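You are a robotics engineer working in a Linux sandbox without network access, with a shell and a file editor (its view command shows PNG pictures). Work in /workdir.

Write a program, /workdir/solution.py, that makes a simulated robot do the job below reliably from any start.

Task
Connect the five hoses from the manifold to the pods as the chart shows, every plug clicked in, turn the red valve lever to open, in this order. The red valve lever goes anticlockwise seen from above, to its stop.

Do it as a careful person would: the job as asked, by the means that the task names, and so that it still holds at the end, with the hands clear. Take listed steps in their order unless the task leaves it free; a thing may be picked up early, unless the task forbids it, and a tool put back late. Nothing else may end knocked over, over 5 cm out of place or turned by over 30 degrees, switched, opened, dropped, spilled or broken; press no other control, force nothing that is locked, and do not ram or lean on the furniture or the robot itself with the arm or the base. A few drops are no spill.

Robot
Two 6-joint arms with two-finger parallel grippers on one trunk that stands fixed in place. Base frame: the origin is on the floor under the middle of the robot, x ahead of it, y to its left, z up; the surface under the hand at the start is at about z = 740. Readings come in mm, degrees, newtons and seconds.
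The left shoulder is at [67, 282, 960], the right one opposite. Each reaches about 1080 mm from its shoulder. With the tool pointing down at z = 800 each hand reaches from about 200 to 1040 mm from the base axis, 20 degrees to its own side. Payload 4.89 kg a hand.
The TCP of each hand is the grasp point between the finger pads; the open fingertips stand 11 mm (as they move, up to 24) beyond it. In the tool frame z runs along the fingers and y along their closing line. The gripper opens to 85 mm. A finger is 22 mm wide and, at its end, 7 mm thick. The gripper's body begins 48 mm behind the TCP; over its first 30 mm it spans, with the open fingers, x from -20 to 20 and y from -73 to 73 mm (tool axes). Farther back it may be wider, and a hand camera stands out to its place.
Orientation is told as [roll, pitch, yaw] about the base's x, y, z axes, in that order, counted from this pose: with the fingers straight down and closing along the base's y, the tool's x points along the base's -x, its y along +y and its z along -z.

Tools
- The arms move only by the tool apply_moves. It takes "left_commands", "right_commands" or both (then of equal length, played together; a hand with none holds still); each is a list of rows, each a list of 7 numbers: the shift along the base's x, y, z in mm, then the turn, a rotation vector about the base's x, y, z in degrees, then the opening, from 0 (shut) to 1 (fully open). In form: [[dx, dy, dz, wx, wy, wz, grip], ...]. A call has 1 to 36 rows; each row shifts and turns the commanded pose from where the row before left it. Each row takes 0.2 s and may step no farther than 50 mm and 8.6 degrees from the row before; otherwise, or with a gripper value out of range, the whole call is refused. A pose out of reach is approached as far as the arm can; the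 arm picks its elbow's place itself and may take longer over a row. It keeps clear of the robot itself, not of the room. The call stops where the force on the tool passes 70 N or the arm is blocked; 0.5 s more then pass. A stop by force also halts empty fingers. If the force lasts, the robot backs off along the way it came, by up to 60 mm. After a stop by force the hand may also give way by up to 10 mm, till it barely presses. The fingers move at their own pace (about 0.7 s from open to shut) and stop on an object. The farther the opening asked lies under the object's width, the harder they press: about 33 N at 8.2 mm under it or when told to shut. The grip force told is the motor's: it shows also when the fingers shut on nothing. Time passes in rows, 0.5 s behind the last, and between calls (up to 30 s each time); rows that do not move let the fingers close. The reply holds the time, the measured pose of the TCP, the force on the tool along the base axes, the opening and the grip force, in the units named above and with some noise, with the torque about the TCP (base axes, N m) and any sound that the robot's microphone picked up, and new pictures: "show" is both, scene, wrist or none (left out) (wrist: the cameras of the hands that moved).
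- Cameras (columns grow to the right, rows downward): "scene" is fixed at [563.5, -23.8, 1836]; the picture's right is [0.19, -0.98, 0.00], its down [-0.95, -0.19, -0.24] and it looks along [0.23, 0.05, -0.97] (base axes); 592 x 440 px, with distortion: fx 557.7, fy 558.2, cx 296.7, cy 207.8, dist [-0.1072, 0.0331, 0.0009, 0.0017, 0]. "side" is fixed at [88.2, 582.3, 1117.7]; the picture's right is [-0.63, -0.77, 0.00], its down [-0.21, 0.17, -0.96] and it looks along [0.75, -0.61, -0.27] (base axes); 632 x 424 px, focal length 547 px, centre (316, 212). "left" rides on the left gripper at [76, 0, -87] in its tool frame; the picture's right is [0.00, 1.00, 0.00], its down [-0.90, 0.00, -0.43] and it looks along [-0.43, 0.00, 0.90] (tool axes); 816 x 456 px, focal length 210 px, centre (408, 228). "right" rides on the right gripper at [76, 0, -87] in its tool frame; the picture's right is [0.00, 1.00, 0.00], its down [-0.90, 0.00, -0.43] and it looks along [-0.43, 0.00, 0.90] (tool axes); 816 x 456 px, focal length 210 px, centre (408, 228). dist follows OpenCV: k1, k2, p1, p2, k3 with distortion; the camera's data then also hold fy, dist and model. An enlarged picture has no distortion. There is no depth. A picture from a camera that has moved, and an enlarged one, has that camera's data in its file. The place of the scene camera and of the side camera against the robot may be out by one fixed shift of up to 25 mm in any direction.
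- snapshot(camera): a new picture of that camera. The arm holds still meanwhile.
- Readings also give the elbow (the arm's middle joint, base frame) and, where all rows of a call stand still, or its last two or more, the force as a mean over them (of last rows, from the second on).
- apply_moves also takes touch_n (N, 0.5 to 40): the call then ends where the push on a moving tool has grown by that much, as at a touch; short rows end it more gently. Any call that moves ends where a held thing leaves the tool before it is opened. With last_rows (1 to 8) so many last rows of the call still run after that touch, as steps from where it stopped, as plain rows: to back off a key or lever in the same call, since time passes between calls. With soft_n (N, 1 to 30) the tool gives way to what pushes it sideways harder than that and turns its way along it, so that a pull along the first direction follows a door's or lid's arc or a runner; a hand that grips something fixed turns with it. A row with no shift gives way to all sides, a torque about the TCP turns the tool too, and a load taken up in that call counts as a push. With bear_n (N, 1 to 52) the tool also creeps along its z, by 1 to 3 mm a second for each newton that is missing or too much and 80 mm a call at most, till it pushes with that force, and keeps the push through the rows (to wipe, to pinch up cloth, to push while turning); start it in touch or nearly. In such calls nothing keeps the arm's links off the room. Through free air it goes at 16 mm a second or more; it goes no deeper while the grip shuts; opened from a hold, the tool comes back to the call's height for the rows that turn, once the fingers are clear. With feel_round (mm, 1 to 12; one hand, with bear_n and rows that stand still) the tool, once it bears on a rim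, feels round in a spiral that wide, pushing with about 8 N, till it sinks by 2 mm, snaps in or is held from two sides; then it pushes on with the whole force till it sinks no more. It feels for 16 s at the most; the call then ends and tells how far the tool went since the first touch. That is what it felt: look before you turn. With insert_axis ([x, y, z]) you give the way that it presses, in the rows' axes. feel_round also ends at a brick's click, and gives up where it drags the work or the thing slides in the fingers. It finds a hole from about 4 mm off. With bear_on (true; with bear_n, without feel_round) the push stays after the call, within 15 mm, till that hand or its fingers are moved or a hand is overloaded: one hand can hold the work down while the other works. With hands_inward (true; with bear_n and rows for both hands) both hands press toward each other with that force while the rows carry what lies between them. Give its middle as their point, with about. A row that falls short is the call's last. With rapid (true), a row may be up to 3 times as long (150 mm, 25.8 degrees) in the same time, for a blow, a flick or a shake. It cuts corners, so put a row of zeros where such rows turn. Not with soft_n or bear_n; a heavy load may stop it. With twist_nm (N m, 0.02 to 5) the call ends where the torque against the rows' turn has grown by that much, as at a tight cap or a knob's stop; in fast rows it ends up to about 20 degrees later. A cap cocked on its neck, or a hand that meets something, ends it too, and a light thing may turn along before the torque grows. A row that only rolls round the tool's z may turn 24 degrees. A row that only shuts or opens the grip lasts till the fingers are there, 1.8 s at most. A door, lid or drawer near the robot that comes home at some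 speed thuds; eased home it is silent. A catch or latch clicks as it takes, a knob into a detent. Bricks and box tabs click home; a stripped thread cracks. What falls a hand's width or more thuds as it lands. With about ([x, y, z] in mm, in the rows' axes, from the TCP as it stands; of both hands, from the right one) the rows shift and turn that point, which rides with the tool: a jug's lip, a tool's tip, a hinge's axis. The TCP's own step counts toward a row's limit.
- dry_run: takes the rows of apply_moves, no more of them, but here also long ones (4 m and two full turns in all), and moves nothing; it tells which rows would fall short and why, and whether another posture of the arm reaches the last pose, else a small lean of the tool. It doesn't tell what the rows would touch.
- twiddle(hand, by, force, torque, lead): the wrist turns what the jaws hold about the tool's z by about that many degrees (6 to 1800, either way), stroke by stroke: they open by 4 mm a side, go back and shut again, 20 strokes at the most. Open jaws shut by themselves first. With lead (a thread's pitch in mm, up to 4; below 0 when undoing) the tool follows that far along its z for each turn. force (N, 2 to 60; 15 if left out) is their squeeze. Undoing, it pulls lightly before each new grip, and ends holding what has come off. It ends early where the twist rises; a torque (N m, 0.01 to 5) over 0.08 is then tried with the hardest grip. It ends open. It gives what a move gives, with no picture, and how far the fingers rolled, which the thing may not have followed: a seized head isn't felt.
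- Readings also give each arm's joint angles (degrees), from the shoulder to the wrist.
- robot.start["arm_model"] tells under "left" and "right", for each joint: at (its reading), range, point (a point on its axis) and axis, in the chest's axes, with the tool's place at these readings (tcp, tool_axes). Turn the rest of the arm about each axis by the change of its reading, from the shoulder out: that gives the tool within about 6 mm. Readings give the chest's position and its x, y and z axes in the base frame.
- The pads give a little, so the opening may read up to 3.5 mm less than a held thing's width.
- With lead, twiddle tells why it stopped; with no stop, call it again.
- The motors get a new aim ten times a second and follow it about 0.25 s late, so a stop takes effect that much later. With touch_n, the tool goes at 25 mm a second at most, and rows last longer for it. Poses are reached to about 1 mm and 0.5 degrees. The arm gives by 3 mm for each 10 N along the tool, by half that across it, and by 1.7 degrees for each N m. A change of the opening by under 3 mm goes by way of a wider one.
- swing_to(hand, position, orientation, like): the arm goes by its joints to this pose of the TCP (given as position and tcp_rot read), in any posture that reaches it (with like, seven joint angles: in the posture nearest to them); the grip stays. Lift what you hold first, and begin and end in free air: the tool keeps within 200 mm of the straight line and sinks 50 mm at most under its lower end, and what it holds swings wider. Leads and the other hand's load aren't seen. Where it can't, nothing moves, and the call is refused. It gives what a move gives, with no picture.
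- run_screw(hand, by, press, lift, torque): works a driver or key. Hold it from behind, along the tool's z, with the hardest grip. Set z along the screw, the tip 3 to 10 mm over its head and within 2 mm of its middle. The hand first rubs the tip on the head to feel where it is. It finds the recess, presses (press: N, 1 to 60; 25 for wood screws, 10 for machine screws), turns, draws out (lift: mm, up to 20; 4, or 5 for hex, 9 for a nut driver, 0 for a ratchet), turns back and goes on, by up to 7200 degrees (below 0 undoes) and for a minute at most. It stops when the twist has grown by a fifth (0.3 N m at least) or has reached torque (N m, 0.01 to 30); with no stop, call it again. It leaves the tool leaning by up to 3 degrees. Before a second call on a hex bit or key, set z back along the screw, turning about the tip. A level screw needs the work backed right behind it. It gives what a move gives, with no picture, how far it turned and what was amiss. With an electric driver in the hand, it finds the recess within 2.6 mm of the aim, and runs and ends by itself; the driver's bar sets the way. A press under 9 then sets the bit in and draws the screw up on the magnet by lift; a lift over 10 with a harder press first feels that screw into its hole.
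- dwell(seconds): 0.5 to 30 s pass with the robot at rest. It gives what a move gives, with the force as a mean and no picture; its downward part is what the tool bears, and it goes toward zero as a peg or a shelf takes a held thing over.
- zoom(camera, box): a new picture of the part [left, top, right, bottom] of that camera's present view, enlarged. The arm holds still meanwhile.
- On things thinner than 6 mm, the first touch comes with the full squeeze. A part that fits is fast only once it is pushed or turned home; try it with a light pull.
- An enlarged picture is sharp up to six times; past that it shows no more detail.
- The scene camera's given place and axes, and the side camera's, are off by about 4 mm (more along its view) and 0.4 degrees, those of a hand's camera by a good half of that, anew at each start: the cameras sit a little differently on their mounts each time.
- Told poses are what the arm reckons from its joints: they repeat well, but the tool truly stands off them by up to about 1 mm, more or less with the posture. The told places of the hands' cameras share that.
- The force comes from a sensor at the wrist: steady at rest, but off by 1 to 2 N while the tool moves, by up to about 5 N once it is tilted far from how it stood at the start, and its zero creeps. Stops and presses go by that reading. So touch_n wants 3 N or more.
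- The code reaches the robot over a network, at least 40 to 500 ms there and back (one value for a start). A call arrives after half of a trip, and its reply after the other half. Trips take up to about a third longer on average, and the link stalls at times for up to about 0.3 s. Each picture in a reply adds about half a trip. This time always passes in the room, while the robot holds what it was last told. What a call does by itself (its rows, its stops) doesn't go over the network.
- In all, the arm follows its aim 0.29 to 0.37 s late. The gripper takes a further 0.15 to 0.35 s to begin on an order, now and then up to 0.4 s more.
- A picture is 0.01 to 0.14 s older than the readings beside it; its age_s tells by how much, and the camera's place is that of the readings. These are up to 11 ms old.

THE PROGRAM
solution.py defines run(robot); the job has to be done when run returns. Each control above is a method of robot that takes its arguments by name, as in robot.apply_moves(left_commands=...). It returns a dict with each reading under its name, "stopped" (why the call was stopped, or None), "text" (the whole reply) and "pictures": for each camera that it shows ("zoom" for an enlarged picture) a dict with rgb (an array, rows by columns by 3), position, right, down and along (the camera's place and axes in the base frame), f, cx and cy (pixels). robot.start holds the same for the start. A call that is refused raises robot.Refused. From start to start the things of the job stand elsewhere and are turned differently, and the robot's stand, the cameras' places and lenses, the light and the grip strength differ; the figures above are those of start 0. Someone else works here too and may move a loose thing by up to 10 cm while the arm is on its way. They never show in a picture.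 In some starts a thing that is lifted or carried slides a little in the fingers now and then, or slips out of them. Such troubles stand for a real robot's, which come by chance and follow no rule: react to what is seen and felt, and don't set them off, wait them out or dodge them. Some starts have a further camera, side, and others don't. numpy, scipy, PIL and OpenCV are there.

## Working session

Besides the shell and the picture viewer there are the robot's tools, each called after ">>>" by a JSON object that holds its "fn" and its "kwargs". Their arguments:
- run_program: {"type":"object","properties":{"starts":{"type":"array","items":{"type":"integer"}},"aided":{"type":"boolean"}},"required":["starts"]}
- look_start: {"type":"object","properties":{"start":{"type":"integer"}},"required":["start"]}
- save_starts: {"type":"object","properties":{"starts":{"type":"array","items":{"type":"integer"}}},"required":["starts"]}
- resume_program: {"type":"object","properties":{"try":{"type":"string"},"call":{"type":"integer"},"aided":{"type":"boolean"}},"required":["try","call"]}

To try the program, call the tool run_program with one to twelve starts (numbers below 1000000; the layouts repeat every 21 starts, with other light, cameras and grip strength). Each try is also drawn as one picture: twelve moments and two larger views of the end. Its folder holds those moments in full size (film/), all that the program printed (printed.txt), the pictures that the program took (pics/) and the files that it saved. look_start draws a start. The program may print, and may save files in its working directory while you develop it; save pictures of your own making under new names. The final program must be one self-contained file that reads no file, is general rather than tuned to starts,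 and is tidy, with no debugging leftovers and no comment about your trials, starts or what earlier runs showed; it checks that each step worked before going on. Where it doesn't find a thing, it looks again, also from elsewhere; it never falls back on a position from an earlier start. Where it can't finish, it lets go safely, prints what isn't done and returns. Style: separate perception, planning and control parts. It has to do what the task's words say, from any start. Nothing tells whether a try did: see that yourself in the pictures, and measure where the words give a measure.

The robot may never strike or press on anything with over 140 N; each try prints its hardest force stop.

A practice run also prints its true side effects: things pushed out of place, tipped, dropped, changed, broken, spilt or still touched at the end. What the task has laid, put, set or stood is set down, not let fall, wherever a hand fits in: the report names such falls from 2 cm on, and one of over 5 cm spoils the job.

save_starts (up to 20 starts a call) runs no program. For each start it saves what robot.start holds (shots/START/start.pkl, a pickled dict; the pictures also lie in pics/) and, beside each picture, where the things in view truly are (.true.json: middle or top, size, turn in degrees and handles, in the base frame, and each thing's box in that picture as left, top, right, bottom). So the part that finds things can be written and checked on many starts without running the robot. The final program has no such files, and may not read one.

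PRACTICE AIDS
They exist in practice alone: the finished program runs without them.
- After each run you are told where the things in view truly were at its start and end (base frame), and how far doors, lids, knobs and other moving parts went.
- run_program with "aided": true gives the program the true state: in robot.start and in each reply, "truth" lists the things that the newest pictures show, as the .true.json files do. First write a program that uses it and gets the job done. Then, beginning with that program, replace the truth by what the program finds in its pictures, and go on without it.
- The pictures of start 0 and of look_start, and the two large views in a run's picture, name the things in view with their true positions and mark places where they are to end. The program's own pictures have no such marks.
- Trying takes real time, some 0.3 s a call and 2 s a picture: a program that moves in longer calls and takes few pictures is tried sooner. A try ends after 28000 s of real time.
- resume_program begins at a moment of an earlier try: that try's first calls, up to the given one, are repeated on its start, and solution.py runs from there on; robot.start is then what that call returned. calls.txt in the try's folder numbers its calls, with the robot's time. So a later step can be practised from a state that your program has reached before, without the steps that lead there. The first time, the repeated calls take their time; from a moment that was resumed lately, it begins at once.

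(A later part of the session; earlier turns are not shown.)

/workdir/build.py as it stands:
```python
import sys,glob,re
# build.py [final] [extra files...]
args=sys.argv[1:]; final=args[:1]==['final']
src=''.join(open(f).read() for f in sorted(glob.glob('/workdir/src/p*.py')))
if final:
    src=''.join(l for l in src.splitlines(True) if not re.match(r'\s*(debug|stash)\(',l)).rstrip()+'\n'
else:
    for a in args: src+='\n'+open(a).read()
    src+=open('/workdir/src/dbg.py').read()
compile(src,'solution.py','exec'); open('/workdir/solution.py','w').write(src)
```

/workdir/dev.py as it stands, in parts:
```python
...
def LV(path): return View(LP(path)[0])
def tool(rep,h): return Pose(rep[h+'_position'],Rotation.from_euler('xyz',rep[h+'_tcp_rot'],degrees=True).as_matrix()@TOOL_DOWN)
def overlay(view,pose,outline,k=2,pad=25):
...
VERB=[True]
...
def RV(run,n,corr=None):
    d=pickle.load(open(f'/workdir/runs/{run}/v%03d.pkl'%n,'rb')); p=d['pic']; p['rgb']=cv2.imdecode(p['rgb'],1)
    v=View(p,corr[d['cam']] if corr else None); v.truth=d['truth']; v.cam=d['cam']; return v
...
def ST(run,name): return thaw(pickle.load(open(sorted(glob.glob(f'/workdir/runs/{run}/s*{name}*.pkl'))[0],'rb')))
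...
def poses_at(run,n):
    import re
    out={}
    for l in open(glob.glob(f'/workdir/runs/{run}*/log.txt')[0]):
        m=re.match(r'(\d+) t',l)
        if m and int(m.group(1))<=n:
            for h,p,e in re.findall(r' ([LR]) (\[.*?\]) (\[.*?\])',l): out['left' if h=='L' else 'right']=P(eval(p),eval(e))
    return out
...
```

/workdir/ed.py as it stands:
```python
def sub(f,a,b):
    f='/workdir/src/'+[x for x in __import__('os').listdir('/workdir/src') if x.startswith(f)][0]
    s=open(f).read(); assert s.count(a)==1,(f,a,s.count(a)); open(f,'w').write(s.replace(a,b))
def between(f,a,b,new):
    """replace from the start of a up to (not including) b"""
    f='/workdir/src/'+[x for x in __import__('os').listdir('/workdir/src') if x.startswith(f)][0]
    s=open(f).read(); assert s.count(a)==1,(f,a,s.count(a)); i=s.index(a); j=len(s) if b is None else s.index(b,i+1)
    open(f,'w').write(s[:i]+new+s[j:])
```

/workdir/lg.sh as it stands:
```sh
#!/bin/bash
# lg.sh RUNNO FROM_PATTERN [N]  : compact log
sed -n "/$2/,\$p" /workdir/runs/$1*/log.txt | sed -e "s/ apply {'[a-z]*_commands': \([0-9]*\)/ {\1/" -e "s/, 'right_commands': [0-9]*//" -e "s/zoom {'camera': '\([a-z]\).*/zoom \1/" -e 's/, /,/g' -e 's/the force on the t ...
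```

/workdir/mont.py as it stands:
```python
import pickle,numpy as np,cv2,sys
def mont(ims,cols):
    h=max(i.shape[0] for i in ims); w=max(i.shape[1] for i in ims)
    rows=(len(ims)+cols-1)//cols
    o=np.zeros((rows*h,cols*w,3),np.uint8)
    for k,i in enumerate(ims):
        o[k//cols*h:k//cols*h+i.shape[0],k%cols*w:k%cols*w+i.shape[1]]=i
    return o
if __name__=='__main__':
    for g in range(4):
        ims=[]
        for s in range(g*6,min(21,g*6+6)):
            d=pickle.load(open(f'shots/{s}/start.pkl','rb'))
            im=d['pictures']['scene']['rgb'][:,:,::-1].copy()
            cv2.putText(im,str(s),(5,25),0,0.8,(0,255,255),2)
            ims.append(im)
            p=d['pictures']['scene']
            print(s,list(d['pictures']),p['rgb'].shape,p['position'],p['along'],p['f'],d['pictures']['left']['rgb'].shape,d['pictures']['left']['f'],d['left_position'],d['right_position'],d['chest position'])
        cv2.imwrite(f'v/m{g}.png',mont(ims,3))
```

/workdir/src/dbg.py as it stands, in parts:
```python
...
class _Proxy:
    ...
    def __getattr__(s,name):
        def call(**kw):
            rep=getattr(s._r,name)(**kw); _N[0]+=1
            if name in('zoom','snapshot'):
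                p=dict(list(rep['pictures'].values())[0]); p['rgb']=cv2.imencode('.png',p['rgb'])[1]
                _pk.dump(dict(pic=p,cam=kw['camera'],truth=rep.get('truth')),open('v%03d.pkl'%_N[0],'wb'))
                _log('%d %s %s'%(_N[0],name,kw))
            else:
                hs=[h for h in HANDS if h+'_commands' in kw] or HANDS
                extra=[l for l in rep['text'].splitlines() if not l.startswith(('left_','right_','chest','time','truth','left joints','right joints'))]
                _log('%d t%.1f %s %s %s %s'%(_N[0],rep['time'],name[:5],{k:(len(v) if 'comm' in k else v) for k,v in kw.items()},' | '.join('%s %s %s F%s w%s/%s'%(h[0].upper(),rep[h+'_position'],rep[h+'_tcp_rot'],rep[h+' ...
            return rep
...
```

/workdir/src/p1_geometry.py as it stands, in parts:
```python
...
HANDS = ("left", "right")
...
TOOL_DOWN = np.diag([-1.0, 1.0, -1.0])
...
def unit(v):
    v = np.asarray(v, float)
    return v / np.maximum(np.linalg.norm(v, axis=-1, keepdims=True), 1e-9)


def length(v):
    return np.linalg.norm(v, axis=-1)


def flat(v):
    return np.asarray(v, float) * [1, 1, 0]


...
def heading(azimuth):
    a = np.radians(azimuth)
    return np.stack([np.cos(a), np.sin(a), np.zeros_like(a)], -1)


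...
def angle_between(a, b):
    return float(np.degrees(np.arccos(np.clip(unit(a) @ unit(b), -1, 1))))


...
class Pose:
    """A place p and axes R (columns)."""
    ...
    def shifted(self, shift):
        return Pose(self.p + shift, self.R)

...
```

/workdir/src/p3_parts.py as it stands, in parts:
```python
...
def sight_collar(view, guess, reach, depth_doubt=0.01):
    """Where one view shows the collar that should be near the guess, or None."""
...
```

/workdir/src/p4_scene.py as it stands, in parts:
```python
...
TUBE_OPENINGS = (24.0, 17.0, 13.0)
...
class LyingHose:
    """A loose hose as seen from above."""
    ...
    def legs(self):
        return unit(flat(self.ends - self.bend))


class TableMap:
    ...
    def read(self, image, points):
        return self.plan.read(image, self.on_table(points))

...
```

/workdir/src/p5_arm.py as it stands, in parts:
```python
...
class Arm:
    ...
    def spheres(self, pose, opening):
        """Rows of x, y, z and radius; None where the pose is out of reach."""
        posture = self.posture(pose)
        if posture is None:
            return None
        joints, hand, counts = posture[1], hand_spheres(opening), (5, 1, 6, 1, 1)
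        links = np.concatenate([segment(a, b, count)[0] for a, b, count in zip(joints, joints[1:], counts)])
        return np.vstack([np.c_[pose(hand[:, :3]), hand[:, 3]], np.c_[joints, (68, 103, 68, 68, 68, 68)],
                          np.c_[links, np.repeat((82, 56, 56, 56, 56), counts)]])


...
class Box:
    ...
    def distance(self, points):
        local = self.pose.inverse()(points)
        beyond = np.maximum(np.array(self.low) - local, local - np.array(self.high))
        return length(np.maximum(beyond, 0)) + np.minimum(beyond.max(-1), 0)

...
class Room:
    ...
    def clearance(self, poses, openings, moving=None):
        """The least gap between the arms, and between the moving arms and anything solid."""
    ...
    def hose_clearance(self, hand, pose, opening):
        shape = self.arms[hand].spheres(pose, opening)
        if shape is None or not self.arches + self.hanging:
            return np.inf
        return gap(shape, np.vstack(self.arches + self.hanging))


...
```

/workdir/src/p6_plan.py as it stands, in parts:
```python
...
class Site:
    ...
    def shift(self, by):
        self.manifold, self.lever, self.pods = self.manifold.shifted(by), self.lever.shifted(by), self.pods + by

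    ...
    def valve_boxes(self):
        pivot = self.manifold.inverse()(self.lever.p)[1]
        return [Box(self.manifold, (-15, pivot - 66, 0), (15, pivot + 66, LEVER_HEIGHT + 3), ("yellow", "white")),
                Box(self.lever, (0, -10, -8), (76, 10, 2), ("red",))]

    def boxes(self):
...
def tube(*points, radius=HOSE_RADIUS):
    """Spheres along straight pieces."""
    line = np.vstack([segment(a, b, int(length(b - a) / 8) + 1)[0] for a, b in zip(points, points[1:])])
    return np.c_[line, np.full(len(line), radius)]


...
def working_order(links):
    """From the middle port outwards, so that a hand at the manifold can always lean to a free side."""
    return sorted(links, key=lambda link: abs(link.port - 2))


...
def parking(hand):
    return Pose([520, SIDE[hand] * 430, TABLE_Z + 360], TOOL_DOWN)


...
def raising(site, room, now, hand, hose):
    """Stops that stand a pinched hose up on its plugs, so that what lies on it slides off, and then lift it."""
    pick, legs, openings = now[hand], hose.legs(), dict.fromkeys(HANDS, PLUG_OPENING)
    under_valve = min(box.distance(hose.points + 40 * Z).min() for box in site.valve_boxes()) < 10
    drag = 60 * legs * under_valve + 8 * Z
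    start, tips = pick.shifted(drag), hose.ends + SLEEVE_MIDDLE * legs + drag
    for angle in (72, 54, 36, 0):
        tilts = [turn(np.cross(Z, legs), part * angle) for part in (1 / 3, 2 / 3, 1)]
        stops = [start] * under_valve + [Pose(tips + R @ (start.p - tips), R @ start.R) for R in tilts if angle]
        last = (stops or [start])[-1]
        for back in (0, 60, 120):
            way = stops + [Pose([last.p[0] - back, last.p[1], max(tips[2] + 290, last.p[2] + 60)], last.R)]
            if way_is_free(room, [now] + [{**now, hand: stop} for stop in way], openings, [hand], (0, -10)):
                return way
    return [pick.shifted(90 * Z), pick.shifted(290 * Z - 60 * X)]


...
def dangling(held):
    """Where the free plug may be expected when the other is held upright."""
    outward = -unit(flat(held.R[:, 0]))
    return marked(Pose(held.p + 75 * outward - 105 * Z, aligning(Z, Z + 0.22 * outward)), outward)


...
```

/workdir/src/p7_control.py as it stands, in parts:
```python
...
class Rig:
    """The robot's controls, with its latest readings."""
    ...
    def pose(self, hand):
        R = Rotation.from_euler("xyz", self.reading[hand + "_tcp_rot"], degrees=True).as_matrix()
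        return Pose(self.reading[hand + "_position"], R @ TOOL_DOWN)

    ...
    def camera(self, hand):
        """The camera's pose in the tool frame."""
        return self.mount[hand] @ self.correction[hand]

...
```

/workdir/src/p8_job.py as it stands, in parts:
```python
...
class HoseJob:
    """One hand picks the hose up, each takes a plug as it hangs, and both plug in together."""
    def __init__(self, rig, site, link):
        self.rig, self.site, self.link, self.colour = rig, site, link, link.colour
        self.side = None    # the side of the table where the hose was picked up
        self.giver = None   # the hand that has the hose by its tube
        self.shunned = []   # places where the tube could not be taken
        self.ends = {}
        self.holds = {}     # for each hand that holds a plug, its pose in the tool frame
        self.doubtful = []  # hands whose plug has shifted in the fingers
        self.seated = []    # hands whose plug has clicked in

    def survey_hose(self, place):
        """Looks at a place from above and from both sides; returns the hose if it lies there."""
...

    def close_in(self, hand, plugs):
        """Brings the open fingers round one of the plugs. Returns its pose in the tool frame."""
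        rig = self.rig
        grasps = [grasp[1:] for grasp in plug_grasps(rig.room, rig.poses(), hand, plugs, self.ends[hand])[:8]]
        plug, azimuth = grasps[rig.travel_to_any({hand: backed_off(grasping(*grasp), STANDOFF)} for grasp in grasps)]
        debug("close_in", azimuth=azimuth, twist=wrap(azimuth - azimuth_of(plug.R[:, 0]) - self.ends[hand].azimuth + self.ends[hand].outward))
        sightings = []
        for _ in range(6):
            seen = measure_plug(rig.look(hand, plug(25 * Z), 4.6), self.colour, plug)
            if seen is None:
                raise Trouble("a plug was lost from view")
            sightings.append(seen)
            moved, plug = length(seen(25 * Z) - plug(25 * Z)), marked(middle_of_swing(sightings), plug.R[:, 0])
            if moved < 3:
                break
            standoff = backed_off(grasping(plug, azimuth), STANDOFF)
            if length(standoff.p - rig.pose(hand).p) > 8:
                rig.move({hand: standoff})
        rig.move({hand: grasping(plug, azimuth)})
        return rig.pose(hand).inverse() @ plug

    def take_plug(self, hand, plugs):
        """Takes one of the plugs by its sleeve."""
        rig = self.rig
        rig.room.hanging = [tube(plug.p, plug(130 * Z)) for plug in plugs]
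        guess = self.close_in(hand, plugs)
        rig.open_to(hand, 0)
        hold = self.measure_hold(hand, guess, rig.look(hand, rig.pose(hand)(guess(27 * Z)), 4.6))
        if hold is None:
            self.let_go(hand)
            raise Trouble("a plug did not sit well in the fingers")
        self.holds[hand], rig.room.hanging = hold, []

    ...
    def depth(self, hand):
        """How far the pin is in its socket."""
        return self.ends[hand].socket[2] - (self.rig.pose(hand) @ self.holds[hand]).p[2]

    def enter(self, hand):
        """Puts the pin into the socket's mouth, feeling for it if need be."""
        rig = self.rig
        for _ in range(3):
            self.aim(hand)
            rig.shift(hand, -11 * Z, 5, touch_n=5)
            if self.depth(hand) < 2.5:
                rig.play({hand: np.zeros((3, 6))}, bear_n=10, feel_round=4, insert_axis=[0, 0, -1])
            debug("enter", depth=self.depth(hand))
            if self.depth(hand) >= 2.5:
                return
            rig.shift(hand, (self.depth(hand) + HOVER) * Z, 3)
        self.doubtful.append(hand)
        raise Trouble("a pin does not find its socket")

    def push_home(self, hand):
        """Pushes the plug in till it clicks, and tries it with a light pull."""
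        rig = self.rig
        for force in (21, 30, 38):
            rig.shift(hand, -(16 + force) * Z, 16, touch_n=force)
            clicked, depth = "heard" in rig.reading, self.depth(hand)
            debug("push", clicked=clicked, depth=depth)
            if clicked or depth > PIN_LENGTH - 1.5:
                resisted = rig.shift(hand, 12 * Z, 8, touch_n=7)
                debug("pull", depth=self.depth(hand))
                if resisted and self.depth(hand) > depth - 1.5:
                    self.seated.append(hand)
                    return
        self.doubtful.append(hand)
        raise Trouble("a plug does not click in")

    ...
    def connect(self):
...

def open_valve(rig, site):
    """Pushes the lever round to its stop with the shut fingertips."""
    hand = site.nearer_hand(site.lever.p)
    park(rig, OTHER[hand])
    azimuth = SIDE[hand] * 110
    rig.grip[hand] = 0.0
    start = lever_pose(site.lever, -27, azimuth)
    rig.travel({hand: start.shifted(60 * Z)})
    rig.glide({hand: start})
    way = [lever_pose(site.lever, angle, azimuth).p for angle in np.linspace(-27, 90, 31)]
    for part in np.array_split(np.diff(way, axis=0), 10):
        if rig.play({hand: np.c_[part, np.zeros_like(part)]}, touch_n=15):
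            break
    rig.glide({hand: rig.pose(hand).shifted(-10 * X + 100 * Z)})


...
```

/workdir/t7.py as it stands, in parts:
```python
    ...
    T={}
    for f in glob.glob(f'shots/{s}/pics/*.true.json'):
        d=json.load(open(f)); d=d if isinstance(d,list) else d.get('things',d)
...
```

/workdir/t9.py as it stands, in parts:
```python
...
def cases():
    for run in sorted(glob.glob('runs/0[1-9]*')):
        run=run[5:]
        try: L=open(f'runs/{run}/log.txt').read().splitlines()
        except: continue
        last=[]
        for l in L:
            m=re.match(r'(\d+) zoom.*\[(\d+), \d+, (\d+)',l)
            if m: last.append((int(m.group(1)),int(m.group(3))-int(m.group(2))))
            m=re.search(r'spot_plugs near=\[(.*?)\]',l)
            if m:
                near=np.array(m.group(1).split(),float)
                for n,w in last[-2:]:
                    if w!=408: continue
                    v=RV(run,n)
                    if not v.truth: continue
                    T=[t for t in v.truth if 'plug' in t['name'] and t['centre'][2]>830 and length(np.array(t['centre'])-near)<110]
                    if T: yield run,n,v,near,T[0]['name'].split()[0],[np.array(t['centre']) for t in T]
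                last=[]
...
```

```bash
cd /workdir && python3 - <<'EOF'
from ed import *
sub('p6','under_valve = min(box.distance(hose.points + 40 * Z).min() for box in site.valve_boxes()) < 10','under_valve = any(box.distance(hose.points + 40 * Z).min() < 10 for box in site.valve_boxes())')
EOF
cat > mock.py <<'EOF'
# kinematic mock: python3 mock.py [layouts...] ; env J=jitter mm, V=1 verbose, ROT=random heading
import dev,json,os,copy,time
from dev import *
VERB[0]=bool(os.environ.get('V')); J=float(os.environ.get('J',0)); rng=np.random.default_rng(int(os.environ.get('SEED',0)))
rig0,site0,links=ST('024_start7','known')
class Robot:
    def __init__(s): s.p={h:parking(h) for h in HANDS}; s.w=dict.fromkeys(HANDS,85.); s.t=0; s.job=None; s.low={}
    def reply(s,stopped=None,**k):
        r=dict(stopped=stopped,time=s.t,**k)
        for h in HANDS:
            r[h+'_position']=s.p[h].p; r[h+'_tcp_rot']=Rotation.from_matrix(s.p[h].R@TOOL_DOWN).as_euler('xyz',degrees=True); r[h+'_width']=s.w[h]; r[h+'_contact_force']=np.zeros(3)
        return r
    def dwell(s,seconds): return s.reply()
    def apply_moves(s,touch_n=None,**kw):
        rows={h:kw[h+'_commands'] for h in HANDS if h+'_commands' in kw}; n=len(list(rows.values())[0]); assert 1<=n<=36 and all(len(r)==n for r in rows.values())
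        s.t+=n*.2+.8
        f=sys._getframe(1); names=[]
        while f: names.append(f.f_code.co_name); f=f.f_back
        who=[x for x in names if x not in('play','glide','move','travel','travel_to_any','shift','visit','tour','open_to')][0]
        for i in range(n):
            for h,R in rows.items():
                r=np.array(R[i]); assert length(r[:3])<=50 and length(r[3:6])<=8.6 and 0<=r[6]<=1,r
                s.p[h]=Pose(s.p[h].p+r[:3],Rotation.from_rotvec(r[3:6],degrees=True).as_matrix()@s.p[h].R)
                if r[6]>0: s.w[h]=r[6]*85
                elif who in('pinch','take_plug','open_valve','push_lever') and (who!='pinch' or not r[:3].any()): s.w[h]={'pinch':5.5,'take_plug':14.4}.get(who,0)
                if touch_n:
                    if who=='pinch' and s.p[h].p[2]<764: s.p[h].p[2]=763.5; return s.reply('touch')
                    if who=='push_home':
                        d=s.job.depth(h)
                        if r[2]>0 or d>14.5: s.p[h].p[2]=s.job.ends[h].socket[2]-14.5+(s.p[h].p-(s.p[h]@s.job.holds[h]).p)[2]; return s.reply('touch',heard='snap')
                        s.rig.reading=s.reply()
            if who not in('pinch','push_home','enter','open_valve','push_lever') and (i%2 or i==n-1):
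                for k,c,lim in (('c',s.rig.room.clearance(s.p,s.w,list(rows)),0),('h',min(s.rig.room.hose_clearance(h,s.p[h],s.w[h]) for h in rows) if who not in('close_in','take_plug','let_go') else 99,-3)):
                    if c<lim: s.low[k+':'+who]=min(s.low.get(k+':'+who,0),round(max(c,-999)))
        return s.reply()
class V:
    def __init__(s,pose): s.pose=pose
Rig.look=lambda s,h,p,z:V(s.pose(h)@s.camera(h))
dev.still_lies=lambda *a:True; dev.sight_collar=lambda *a:None; dev.measure_held_plug=lambda v,t,h:h; dev.measure_plug=lambda v,c,g:g
class TM:
    def __init__(s,v,m,*a): s.m=m; s.plan=s
    def hose(s,c): return 1 if length(flat(R.hose.points.mean(0)-s.m))<330 else None
    def oblong(s,m): return [R.hose.points.mean(0)]
dev.TableMap=TM; dev.find_hose=lambda *a:R.hose
def plugs(view,colour,near):
    job=R.job
    if job.holds: (h,hold),=job.holds.items(); return [dangling(job.rig.pose(h)@hold)]
    t=job.rig.pose(job.giver); return [Pose(t(24*Z)-205*Z+k*50*unit(flat(t.R@R.across))) for k in (1,-1)]
dev.find_plugs=plugs
_r=raising
def raising(site,room,now,hand,hose):
    R.across=np.cross(Z,hose.legs())@now[hand].R; w=_r(site,room,now,hand,hose); R.note='b%d a%d'%(length(flat(now[hand].p-hose.bend)),angle_between(w[-1].R[:,2],-Z)+.5); return w
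dev.raising=raising
dev.print=lambda *a:R.msgs.append(a[0].split(': ')[-1])
def layout(s):
    T=set()
    for f in glob.glob(f'shots/{s}/pics/*.true.json'):
        d=json.load(open(f)); d=d if isinstance(d,list) else d.get('things',d)
        T|={(t['name'],tuple(t['centre'])) for t in d}
    return T
for s in map(int,sys.argv[1:] or range(21)):
    T=layout(s); y0=[c for n,c in T if 'lever' in n][0][1]+170
    rig,site=copy.deepcopy((rig0,site0)); R=rig.robot=Robot(); R.rig=rig; rig.reading=R.reply()
    site.shift(y0*Y); site.sockets={h:v+y0*Y for h,v in site.sockets.items()}; ch=rig.room.solids[-1]; ch.pose=ch.pose.shifted(y0*Y); rig.room.solids=site.boxes()+[ch]
    out=[]
    for link in working_order(links):
        c=link.colour; P_=[np.array(x) for n,x in T if n==c+' hose plug']; H=[np.array(x) for n,x in T if n==c+' hose']
        m=flat(P_[0]+P_[1])/2+743*Z; u=unit(flat(H[0]-m)); m=m+flat(rng.uniform(-J,J,3))
        if os.environ.get('ROT'): m=m+90*u; u=heading(rng.uniform(0,360)); m=m-90*u
        w=23*np.cross(Z,u)
        pts=tube(m+25*u+w,*[m+155*u+w*np.cos(a)+u*23*np.sin(a) for a in np.linspace(0,np.pi,12)],m+25*u-w)[:,:3]
        R.hose=LyingHose(pts,unit(np.gradient(pts,axis=0)),{o:np.full(len(pts),5.) for o in TUBE_OPENINGS},m+178*u,m+10*u)
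        R.job=job=HoseJob(rig,site,link); R.low={}; R.msgs=[]; R.note=''
        try: job.connect()
        except Trouble as e: out.append(f'{c} FAIL {set(R.msgs)} bend={R.hose.bend}'); break
        if R.low or R.msgs or job.twist_limit>45 or R.note not in ('b0 a72','b1 a72'): out.append(f'{c} {R.note} {R.low or ""} {R.msgs or ""} {"tw%d"%job.twist_limit if job.twist_limit>45 else ""}')
    print(s,y0,'t%d'%R.t,' | '.join(out).replace("'",""),flush=True)
EOF
python3 - <<'EOF'
from ed import *
sub('p8','''        self.seated = []    # hands whose plug has clicked in
''','''        self.seated = []    # hands whose plug has clicked in
        self.twist_limit = 45
''')
EOF
time python3 mock.py 7 14 8
```

```text
7 0.0 t526 red b0 a72 {h:plug_in: -11, h:aim: -10, h:withdraw: -8}   | white b0 a72 {h:plug_in: -12, h:aim: -11, h:withdraw: -8}  
14 100.0 t562 red b113 a72 {h:plug_in: -11, h:aim: -10, h:withdraw: -8}   | white b0 a72 {h:plug_in: -12, h:aim: -11, h:withdraw: -8}  
8 -100.0 t501 blue b41 a72    | red b6 a72 {h:plug_in: -11, h:aim: -10, h:withdraw: -8}   | white b0 a72 {h:plug_in: -12, h:aim: -11, h:withdraw: -8}  
real	0m52.620s
user	0m48.909s
sys	0m0.105s
```

```bash
cd /workdir && sed -i "s/else 99,-3))/else 99,-14))/" mock.py && (python3 mock.py 0 1 2 3 4 5 6 9 > m1.txt 2>&1 & python3 mock.py 11 12 13 15 16 17 19 20 > m2.txt 2>&1; wait; cat m1.txt m2.txt | cut -c1-250)
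```

```text
0 0.0 t515 
1 0.0 t536 red b29 a0   
2 0.0 t524 red b47 a72   
3 0.0 t542 red b76 a72   
4 -50.0 t519 
5 50.0 t530 
6 0.0 t541 red b76 a72   
9 0.0 t522 
11 -100.0 t502 blue b54 a72   
12 0.0 t537 
13 0.0 t509 blue b29 a72   
15 -50.0 t518 green b12 a72    | red b6 a72   
16 -50.0 t528 blue b6 a72    | red b12 a72   tw60
17 0.0 t513 
19 -50.0 t501 blue b24 a72   
20 0.0 t526 red b6 a72   
```

```bash
cd /workdir && python3 build.py
```

```text
(no output)
```

>>> {"fn": "run_program", "kwargs": {"starts": [4,6,9,19], "aided": true}}

```text
start 4: the program ran to its end; ended at 830 s after 332 calls; force stops 0; side effects: none; picture: runs/026_start4/film.png
truly, at the start (base frame, mm): red hose middle [750.0, -360.0, 744.0]; red hose plug middle [649.0, -325.0, 747.0], turned -97.0 degrees; red hose plug middle [644.0, -368.0, 747.0], turned -97.0 degrees; yellow hose middle [812.0, 309.0, 748.0]; yellow hose plug middle [717.0, 270.0, 748.0], turned 107.0 degrees; yellow hose plug middle [734.0, 245.0, 750.0], turned 136.0 degrees; green hose middle [890.0, -463.0, 744.0]; green hose plug middle [795.0, -413.0, 747.0], turned -106.0 degrees; green hose plug middle [783.0, -455.0, 747.0], turned -106.0 degrees; blue hose middle [851.0, 168.0, 744.0]; blue hose plug middle [751.0, 206.0, 747.0], turned -99.0 degrees; blue hose plug middle [744.0, 163.0, 747.0], turned -99.0 degrees; white hose middle [805.0, 323.0, 752.0]; white hose plug middle [762.0, 417.0, 749.0], turned 18.0 degrees; white hose plug middle [740.0, 401.0, 748.0], turned 45.0 degrees; red valve lever middle [856.0, -220.0, 785.0], turned to 0.0 degrees (shut 0.0, open 90.0)
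truly, at the end (base frame, mm): red hose middle [845.0, 30.0, 896.0]; red hose plug middle [900.0, 53.0, 795.0], turned -134.0 degrees; red hose plug middle [790.0, 14.0, 793.0], turned -161.0 degrees; yellow hose middle [815.0, 46.0, 889.0]; yellow hose plug middle [728.0, 78.0, 793.0], turned -17.0 degrees; yellow hose plug middle [900.0, 2.0, 796.0], turned 9.0 degrees; green hose middle [813.0, -49.0, 892.0]; green hose plug middle [728.0, -50.0, 793.0], turned 5.0 degrees; green hose plug middle [900.0, -51.0, 796.0], turned 2.0 degrees; blue hose middle [816.0, -146.0, 889.0]; blue hose plug middle [900.0, -103.0, 795.0], turned -177.0 degrees; blue hose plug middle [729.0, -178.0, 793.0], turned -155.0 degrees; white hose middle [845.0, -127.0, 896.0]; white hose plug middle [790.0, -114.0, 793.0], turned -16.0 degrees; white hose plug middle [900.0, -154.0, 795.0], turned -10.0 degrees; red valve lever middle [900.0, -264.0, 785.0], turned to 90.0 degrees (shut 0.0, open 90.0)
truly, parts that move: red valve lever turns from 0 (shut) to 90 (open) degrees: 0 at the start, 0 to 90 on the way, 90 at the end
real 797 s cpu 55 s

start 6: the program ran to its end; ended at 692 s after 345 calls; force stops 0; side effects: none; picture: runs/026_start6/film.png
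truly, at the start (base frame, mm): red hose middle [810.0, -199.0, 744.0]; red hose plug middle [703.0, -223.0, 747.0], turned -56.0 degrees; red hose plug middle [728.0, -260.0, 747.0], turned -56.0 degrees; yellow hose middle [838.0, 344.0, 744.0]; yellow hose plug middle [733.0, 361.0, 747.0], turned -87.0 degrees; yellow hose plug middle [735.0, 317.0, 747.0], turned -87.0 degrees; green hose middle [764.0, -394.0, 744.0]; green hose plug middle [665.0, -354.0, 747.0], turned -100.0 degrees; green hose plug middle [657.0, -397.0, 747.0], turned -100.0 degrees; blue hose middle [733.0, 274.0, 744.0]; blue hose plug middle [627.0, 253.0, 747.0], turned -63.0 degrees; blue hose plug middle [647.0, 214.0, 747.0], turned -63.0 degrees; white hose middle [736.0, 396.0, 744.0]; white hose plug middle [632.0, 418.0, 747.0], turned -90.0 degrees; white hose plug middle [632.0, 374.0, 747.0], turned -90.0 degrees; red valve lever middle [856.0, -170.0, 785.0], turned to 0.0 degrees (shut 0.0, open 90.0)
truly, at the end (base frame, mm): red hose middle [837.0, 76.0, 895.0]; red hose plug middle [900.0, 104.0, 795.0], turned -149.0 degrees; red hose plug middle [790.0, 64.0, 793.0], turned -161.0 degrees; yellow hose middle [813.0, 89.0, 889.0]; yellow hose plug middle [900.0, 52.0, 795.0], turned 161.0 degrees; yellow hose plug middle [728.0, 128.0, 793.0], turned 155.0 degrees; green hose middle [813.0, 2.0, 891.0]; green hose plug middle [728.0, 0.0, 793.0], turned 7.0 degrees; green hose plug middle [900.0, 0.0, 795.0], turned 4.0 degrees; blue hose middle [813.0, -95.0, 889.0]; blue hose plug middle [900.0, -52.0, 795.0], turned -160.0 degrees; blue hose plug middle [728.0, -128.0, 793.0], turned -157.0 degrees; white hose middle [846.0, -82.0, 896.0]; white hose plug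 middle [790.0, -64.0, 793.0], turned -19.0 degrees; white hose plug middle [900.0, -104.0, 795.0], turned -45.0 degrees; red valve lever middle [900.0, -214.0, 785.0], turned to 90.0 degrees (shut 0.0, open 90.0)
truly, parts that move: red valve lever turns from 0 (shut) to 90 (open) degrees: 0 at the start, 0 to 90 on the way, 90 at the end
blue hose: a plug did not sit well in the fingers
real 716 s cpu 61 s

start 9: the program ran to its end; ended at 705 s after 348 calls; force stops 0; side effects: none; picture: runs/026_start9/film.png
truly, at the start (base frame, mm): red hose middle [729.0, -356.0, 750.0]; red hose plug middle [661.0, -275.0, 747.0], turned -128.0 degrees; red hose plug middle [634.0, -310.0, 747.0], turned -128.0 degrees; yellow hose middle [836.0, 295.0, 744.0]; yellow hose plug middle [730.0, 314.0, 747.0], turned -90.0 degrees; yellow hose plug middle [732.0, 273.0, 747.0], turned -89.0 degrees; green hose middle [826.0, -318.0, 744.0]; green hose plug middle [728.0, -361.0, 747.0], turned -55.0 degrees; green hose plug middle [753.0, -397.0, 747.0], turned -55.0 degrees; blue hose middle [756.0, 275.0, 745.0]; blue hose plug middle [650.0, 279.0, 747.0], turned -80.0 degrees; blue hose plug middle [654.0, 245.0, 747.0], turned -85.0 degrees; white hose middle [819.0, 385.0, 744.0]; white hose plug middle [738.0, 453.0, 747.0], turned -117.0 degrees; white hose plug middle [716.0, 414.0, 747.0], turned -118.0 degrees; red valve lever middle [856.0, -170.0, 785.0], turned to 0.0 degrees (shut 0.0, open 90.0)
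truly, at the end (base frame, mm): red hose middle [841.0, 90.0, 895.0]; red hose plug middle [900.0, 104.0, 795.0], turned -119.0 degrees; red hose plug middle [790.0, 64.0, 793.0], turned -155.0 degrees; yellow hose middle [814.0, 89.0, 889.0]; yellow hose plug middle [900.0, 52.0, 795.0], turned 174.0 degrees; yellow hose plug middle [728.0, 128.0, 793.0], turned 153.0 degrees; green hose middle [814.0, 3.0, 891.0]; green hose plug middle [728.0, 0.0, 793.0], turned 3.0 degrees; green hose plug middle [900.0, 0.0, 795.0], turned 4.0 degrees; blue hose middle [815.0, -94.0, 889.0]; blue hose plug middle [900.0, -52.0, 795.0], turned -172.0 degrees; blue hose plug middle [729.0, -128.0, 793.0], turned -159.0 degrees; white hose middle [844.0, -85.0, 896.0]; white hose plug middle [900.0, -104.0, 795.0], turned 175.0 degrees; white hose plug middle [790.0, -64.0, 793.0], turned 153.0 degrees; red valve lever middle [900.0, -214.0, 785.0], turned to 90.0 degrees (shut 0.0, open 90.0)
truly, parts that move: red valve lever turns from 0 (shut) to 90 (open) degrees: 0 at the start, 0 to 90 on the way, 90 at the end
blue hose: a move fell short (stopped in row 12 (left hand): the held thing left the tool;
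real 740 s cpu 64 s

start 19: the program ran to its end; ended at 682 s after 354 calls; force stops 0; side effects: none; picture: runs/026_start19/film.png
truly, at the start (base frame, mm): red hose middle [849.0, -341.0, 744.0]; red hose plug middle [742.0, -339.0, 747.0], turned -80.0 degrees; red hose plug middle [751.0, -383.0, 747.0], turned -79.0 degrees; yellow hose middle [764.0, 304.0, 747.0]; yellow hose plug middle [659.0, 284.0, 747.0], turned -67.0 degrees; yellow hose plug middle [676.0, 244.0, 747.0], turned -68.0 degrees; green hose middle [759.0, -327.0, 745.0]; green hose plug middle [653.0, -312.0, 747.0], turned -85.0 degrees; green hose plug middle [656.0, -356.0, 747.0], turned -86.0 degrees; blue hose middle [861.0, 150.0, 744.0]; blue hose plug middle [765.0, 198.0, 747.0], turned -105.0 degrees; blue hose plug middle [754.0, 155.0, 747.0], turned -105.0 degrees; white hose middle [792.0, 359.0, 744.0]; white hose plug middle [707.0, 424.0, 747.0], turned -116.0 degrees; white hose plug middle [690.0, 384.0, 747.0], turned -116.0 degrees; red valve lever middle [856.0, -220.0, 785.0], turned to 0.0 degrees (shut 0.0, open 90.0)
truly, at the end (base frame, mm): red hose middle [843.0, 34.0, 896.0]; red hose plug middle [790.0, 14.0, 793.0], turned 24.0 degrees; red hose plug middle [900.0, 53.0, 795.0], turned 6.0 degrees; yellow hose middle [816.0, 50.0, 888.0]; yellow hose plug middle [728.0, 78.0, 793.0], turned -23.0 degrees; yellow hose plug middle [900.0, 2.0, 795.0], turned 35.0 degrees; green hose middle [813.0, -46.0, 891.0]; green hose plug middle [728.0, -50.0, 793.0], turned 4.0 degrees; green hose plug middle [900.0, -51.0, 795.0], turned 24.0 degrees; blue hose middle [816.0, -140.0, 889.0]; blue hose plug middle [729.0, -178.0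, 793.0], turned 22.0 degrees; blue hose plug middle [900.0, -103.0, 795.0], turned -5.0 degrees; white hose middle [843.0, -136.0, 896.0]; white hose plug middle [900.0, -154.0, 795.0], turned 174.0 degrees; white hose plug middle [790.0, -114.0, 793.0], turned 157.0 degrees; red valve lever middle [900.0, -264.0, 785.0], turned to 90.0 degrees (shut 0.0, open 90.0)
truly, parts that move: red valve lever turns from 0 (shut) to 90 (open) degrees: 0 at the start, 0 to 90 on the way, 90 at the end
real 722 s cpu 61 s
```

```bash
cd /workdir && cat > an.py <<'EOF'
# an.py RUNPREFIX : near-miss report
import sys,glob,re,numpy as np
for d in sorted(glob.glob(f'/workdir/runs/{sys.argv[1]}*')):
    L=open(d+'/log.txt').read().splitlines(); out=[]; n=0; ent=[]; sup=[]; tw=[]; prev=''
    for i,l in enumerate(L):
        m=re.match(r'(\d+) ',l)
        if m: n=int(m.group(1))
        if m and 'touch_n' not in l and 'touch_n' not in prev:
            for h,F in re.findall(r' ([LR]) \[.*?\] \[.*?\] F(\[.*?\])',l):
                if np.linalg.norm(eval(F))>float(sys.argv[2] if len(sys.argv)>2 else 7): out.append(f'{n}:{h}F{np.linalg.norm(eval(F)):.0f}')
        if m and ' t' in l[:6]: prev=l
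        if 'TROUBLE' in l: out.append(f'{n}:!'+l.split('what=')[1].replace('a move fell short (stopped in ','').split(';')[0][:60])
        if 'out of reach' in l and m: out.append(f'{n}:reach')
        if 'feel_round' in l: out.append(f'{n}:feel')
        if 'heard' in l and 'snap' not in l: out.append(f'{n}:'+l[l.index('heard'):][:20])
        if 'clicked=False' in l: out.append(f'{n}:noclick')
        m=re.search(r'# pick pose=\[(.*?)\].*bend=\[(.*?)\].*opening=(\d+)',l)
        if m:
            p,b=(np.array(m.group(k).split(),float) for k in (1,2)); e=np.linalg.norm((p-b)[:2])
            if e>15 or p[2]>768: out.append(f'{n}:pick b{e:.0f} z{p[2]-764:.0f} o{m.group(3)}')
        m=re.search(r'enter depth=(\S+)',l)
        if m: ent.append(float(m.group(1)))
        m=re.search(r'measure_held support=(\S+)',l)
        if m and 'measure_held' not in L[min(i+1,len(L)-1)]: sup.append(float(m.group(1)))
        m=re.search(r'twists={\w+:(\S+), \w+:([\d.]+)',l)
        if m: tw.append(round(max(map(float,m.groups()))))
    print(d.split('/')[-1],'enter>=%.1f'%min(ent or [0]),'held>=%s'%sorted(sup)[:2],'tw',tw,' | '.join(out))
EOF
python3 an.py 026
```

```text
026_start19 enter>=2.6 held>=[0.63, 0.65] tw [21, 89, 59, 96, 26, 10, 13] 33:pick b42 z0 o24 | 73:feel | 92:pick b43 z0 o24 | 160:pick b21 z0 o24 | 330:feel
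026_start4 enter>=2.7 held>=[0.63, 0.64] tw [2, 35, 20, 33, 0] 102:LF7 | 311:feel
026_start6 enter>=2.9 held>=[0.48, 0.58] tw [3, 0, 0, 17, 32] 184:!a plug did not sit well in the fingers | 220:pick b85 z0 o24
026_start9 enter>=3.8 held>=[0.58, 0.6] tw [2, 14, 16, 12, 26, 16] 183:!row 12 (left hand): the held thing left the tool | 265:feel
```

```bash
cd /workdir && ./lg.sh 026_start19 '^70 ' 16 170;  ./lg.sh 026_start4 '^308 ' 8 170; echo; ./lg.sh 026_start6 '^176 ' 26 170 | grep -v search_pl; grep -h "aim collar" runs/026*/log.txt | grep -c None;  grep -h "aim collar" runs/026*/log.txt | wc -l
```

```text
70 zoom l
  # measure_held support=0.71 hold=[19.6 -0.6 43.2]^[-0.56  0.01 -0.83]
  # aim collar=[899.49 -50.69 784.37] socket=[898.95 -49.6  784.37]
71 t148.5 {3} L [897.8,-43.1,833.9] [0.5,-34.2,-75.3] F[0.4,0.9,1.7] w14.1/44.2 
72 t149.9 {5,'touch_n': 5} L [897.5,-42.8,829.3] [0.4,-34.1,-75.3] F[0.4,1.1,1.0] w14.1/44.2 stopped in row 4 (left hand): touch
73 t157.8 {3,'bear_n': 10,'feel_round': 4,'insert_axis': [0,0,-1]} L [898.2,-42.4,822.7] [-0.9,-34.1,-73.9] F[0.1,1.1,2.4] w14.1/43.7 the left tool went since the first t
  # enter depth=8.46
74 zoom r
  # measure_held support=0.74 hold=[19.6  0.8 43.9]^[-0.56 -0.01 -0.83]
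  # aim collar=[726.93 -49.68 786.79] socket=[728.54 -49.88 786.79]
75 t159.4 {3} R [718.5,-50.5,837.6] [-0.7,-34.2,0.6] F[0.1,0.0,0.3] w14.4/43.5 
76 t161.2 {5,'touch_n': 5} R [719.1,-50.2,831.5] [-0.6,-34.5,0.6] F[2.3,0.6,1.1] w14.4/43.3 stopped in row 5 (right hand): touch
  # enter depth=2.57
77 t163.7 {16,'touch_n': 21} L [898.2,-42.1,817.9] [-0.8,-34.3,-74.0] F[-0.3,0.9,4.6] w14.1/43.8 heard: snap ; stopped in row 9 (left hand): touch
  # push clicked=True depth=13.24
78 t165.4 {8,'touch_n': 7} L [898.2,-42.5,818.1] [-0.7,-33.9,-74.1] F[-0.2,1.9,-0.3] w14.1/43.3 stopped in row 5 (left hand): touch
308 zoom r
  # measure_held support=0.71 hold=[19.6  0.6 47. ]^[-0.59 -0.   -0.81]
  # aim collar=[ 899.44 -156.43  788.51] socket=[ 898.06 -154.03  788.51]
309 t769.7 {3} R [900.2,-168.4,841.6] [-0.1,-36.2,90.0] F[-0.6,-0.2,0.6] w14.4/38.5 
310 t771.8 {5,'touch_n': 5} R [900.2,-168.5,835.8] [-0.2,-36.2,90.1] F[-0.7,-0.3,1.4] w14.4/38.8 stopped in row 5 (right hand): touch
311 t778.5 {3,'bear_n': 10,'feel_round': 4,'insert_axis': [0,0,-1]} R [900.3,-165.0,827.1] [0.2,-36.9,89.9] F[-0.4,0.6,1.4] w14.4/38.9 the right tool went since the first
  # enter depth=10.70
312 t781.8 {16,'touch_n': 21} L [780.0,-114.4,819.5] [0.1,-35.7,0.1] F[-1.3,-2.5,0.1] w14.4/38.8 heard: snap ; stopped in row 12 (left hand): touch

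176 zoom l
177 zoom l
  # measure_plug support=0.62 pose=[662.  324.2 869.1]^[-0.13  0.06  0.99] guess=[683.2 312.7 853.3]^[-0.   -0.01  1.  ]
  # spot_plugs near=[653.74 321.97 901.95] plugs=[[732.2 313.7 989.4]^[0. 0. 1.],[662.  324.2 869.1]^[-0.13  0.06  0.99]]
178 t386.5 {7} L [618.1,348.5,949.3] [0.8,-44.5,-30.6] F[-0.9,1.6,0.7] w36.5/0.2 
  # close_in azimuth=150.00 twist=1.87
179 zoom l
  # measure_plug support=0.62 pose=[661.4 324.8 869.3]^[-0.14  0.06  0.99] guess=[662.  324.2 869.1]^[-0.13  0.06  0.99]
180 t388.6 {5} L [646.1,332.6,915.0] [1.0,-44.6,-30.4] F[-0.3,2.0,-0.2] w36.5/0.0 
181 t390.4 {2} L [646.0,332.6,915.0] [1.0,-44.6,-30.4] F[-0.4,1.8,0.3] w14.4/35.4 
182 zoom l
  # measure_held support=0.17 hold=[18.1 -2.2 47.6]^[-0.49  0.02 -0.87]
  # measure_held support=0.48 hold=[ 9.7  0.7 50. ]^[-0.54 -0.01 -0.84]
183 t394.8 {2} L [646.0,332.6,915.1] [1.0,-44.6,-30.4] F[-0.8,1.5,0.1] w36.0/0.0 
184 t396.8 {6} L [603.2,356.8,965.0] [1.0,-44.6,-30.4] F[-0.5,1.3,0.1] w36.0/0.1 
  # TROUBLE what=a plug did not sit well in the fingers
  == trouble_blue
  # step twists={right:1.77} doubtful=[] giver=None
185 t399.8 {8,'left_commands': 8} L [546.3,206.6,1018.2] [7.0,-47.0,-6.4] F[-0.3,1.7,-1.0] w36.0/0.0 | R [732.3,231.1,1038.4] [-0.7,-36.7,90.5] F[-0.6,-0.7,-0.9] w14.4/35
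186 t401.8 {6} L [536.0,218.2,1044.2] [0.9,-64.2,-2.4] F[-0.2,2.2,-0.8] w36.0/0.1 
187 zoom l
188 zoom l
0
40
```

```bash
cd /workdir && cat > t11.py <<'EOF'
from dev import *
import re
VERB[0]=False
rows=[]
for d in sorted(glob.glob('runs/026*')+glob.glob('runs/024*')):
    run=d[5:]; L=open(d+'/log.txt').read().splitlines(); rig=ST(run,'known')[0]
    for i,l in enumerate(L):
        m=re.search(r'aim collar=\[(.*?)\] socket=\[(.*?)\]',l)
        if not m: continue
        col,sock=(np.array(g.split(),float) for g in m.groups())
        j=max(k for k in range(i) if ' zoom ' in L[k]); n=int(L[j].split()[0]); v=RV(run,n,rig.correction); h=v.cam
        hp=np.array(re.search(r'hold=\[(.*?)\]',L[i-1]).group(1).split(),float)
        ks=[k for k in range(i,len(L)) if "'touch_n': 7" in L[k] and h+'_comm' in L[k]]
        if not ks: continue
        tool=poses_at(run,int(L[ks[0]].split()[0]))[h]; tip=tool(hp)
        fr=sight_collar(v,sock,4,3.0)
        u=unit(flat(v.pose.p-sock)); F=np.stack([u,np.cross(Z,u),Z],1)
        rows.append(np.r_[(sock-tip)@F,(col-tip)@F,(fr-tip)@F]); 
    print(run,np.mean(rows[-10::2],0),'\n          ',np.mean(rows[-9::2],0))
rows=np.array(rows); print(rows.mean(0)); print(rows.std(0))
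EOF
python3 t11.py
```

```text
024_start10 [ 1.45  0.05 14.12  0.73  0.01 14.12 -0.46  0.   13.3 ] 
           [-0.26 -0.03 12.94 -0.36 -0.02 12.94 -0.06 -0.02 13.11]
024_start18 [ 0.19  0.17 14.1   0.12  0.02 14.1  -0.61  0.02 13.61] 
           [-0.14 -0.2  14.32  0.54  0.01 14.32 -0.1   0.   13.88]
024_start7 [-0.17  0.11 14.43  0.09 -0.01 14.43 -0.56 -0.01 13.99] 
           [ 0.03 -0.28 14.89  1.19 -0.09 14.89  0.05 -0.1  14.09]
026_start19 [ 0.46 -0.31 13.54 -0.13 -0.11 13.54 -0.46 -0.12 13.31] 
           [ 0.64 -0.16 15.43  1.79 -0.02 15.43  0.3  -0.02 14.35]
026_start4 [-0.87  0.28 13.34  0.05  0.05 13.34 -0.38  0.05 13.04] 
           [ 0.47  0.08 15.62  1.84  0.01 15.62  0.26  0.03 14.5 ]
026_start6 [ 0.99  0.47 14.98  1.44  0.11 14.98  0.21  0.14 14.12] 
           [ 0.18 -0.04 15.14  1.18 -0.14 15.14 -0.16 -0.15 14.23]
026_start9 [ 0.93  0.83 14.87  1.77  0.25 14.87  0.4   0.23 13.91] 
           [ 0.26 -0.05 14.64  0.88  0.03 14.64 -0.05  0.03 13.98]
[ 0.36  0.12 14.53  0.93  0.02 14.53 -0.05  0.02 13.84]
[0.88 1.04 1.   1.07 0.25 1.   0.6  0.24 0.61]
```

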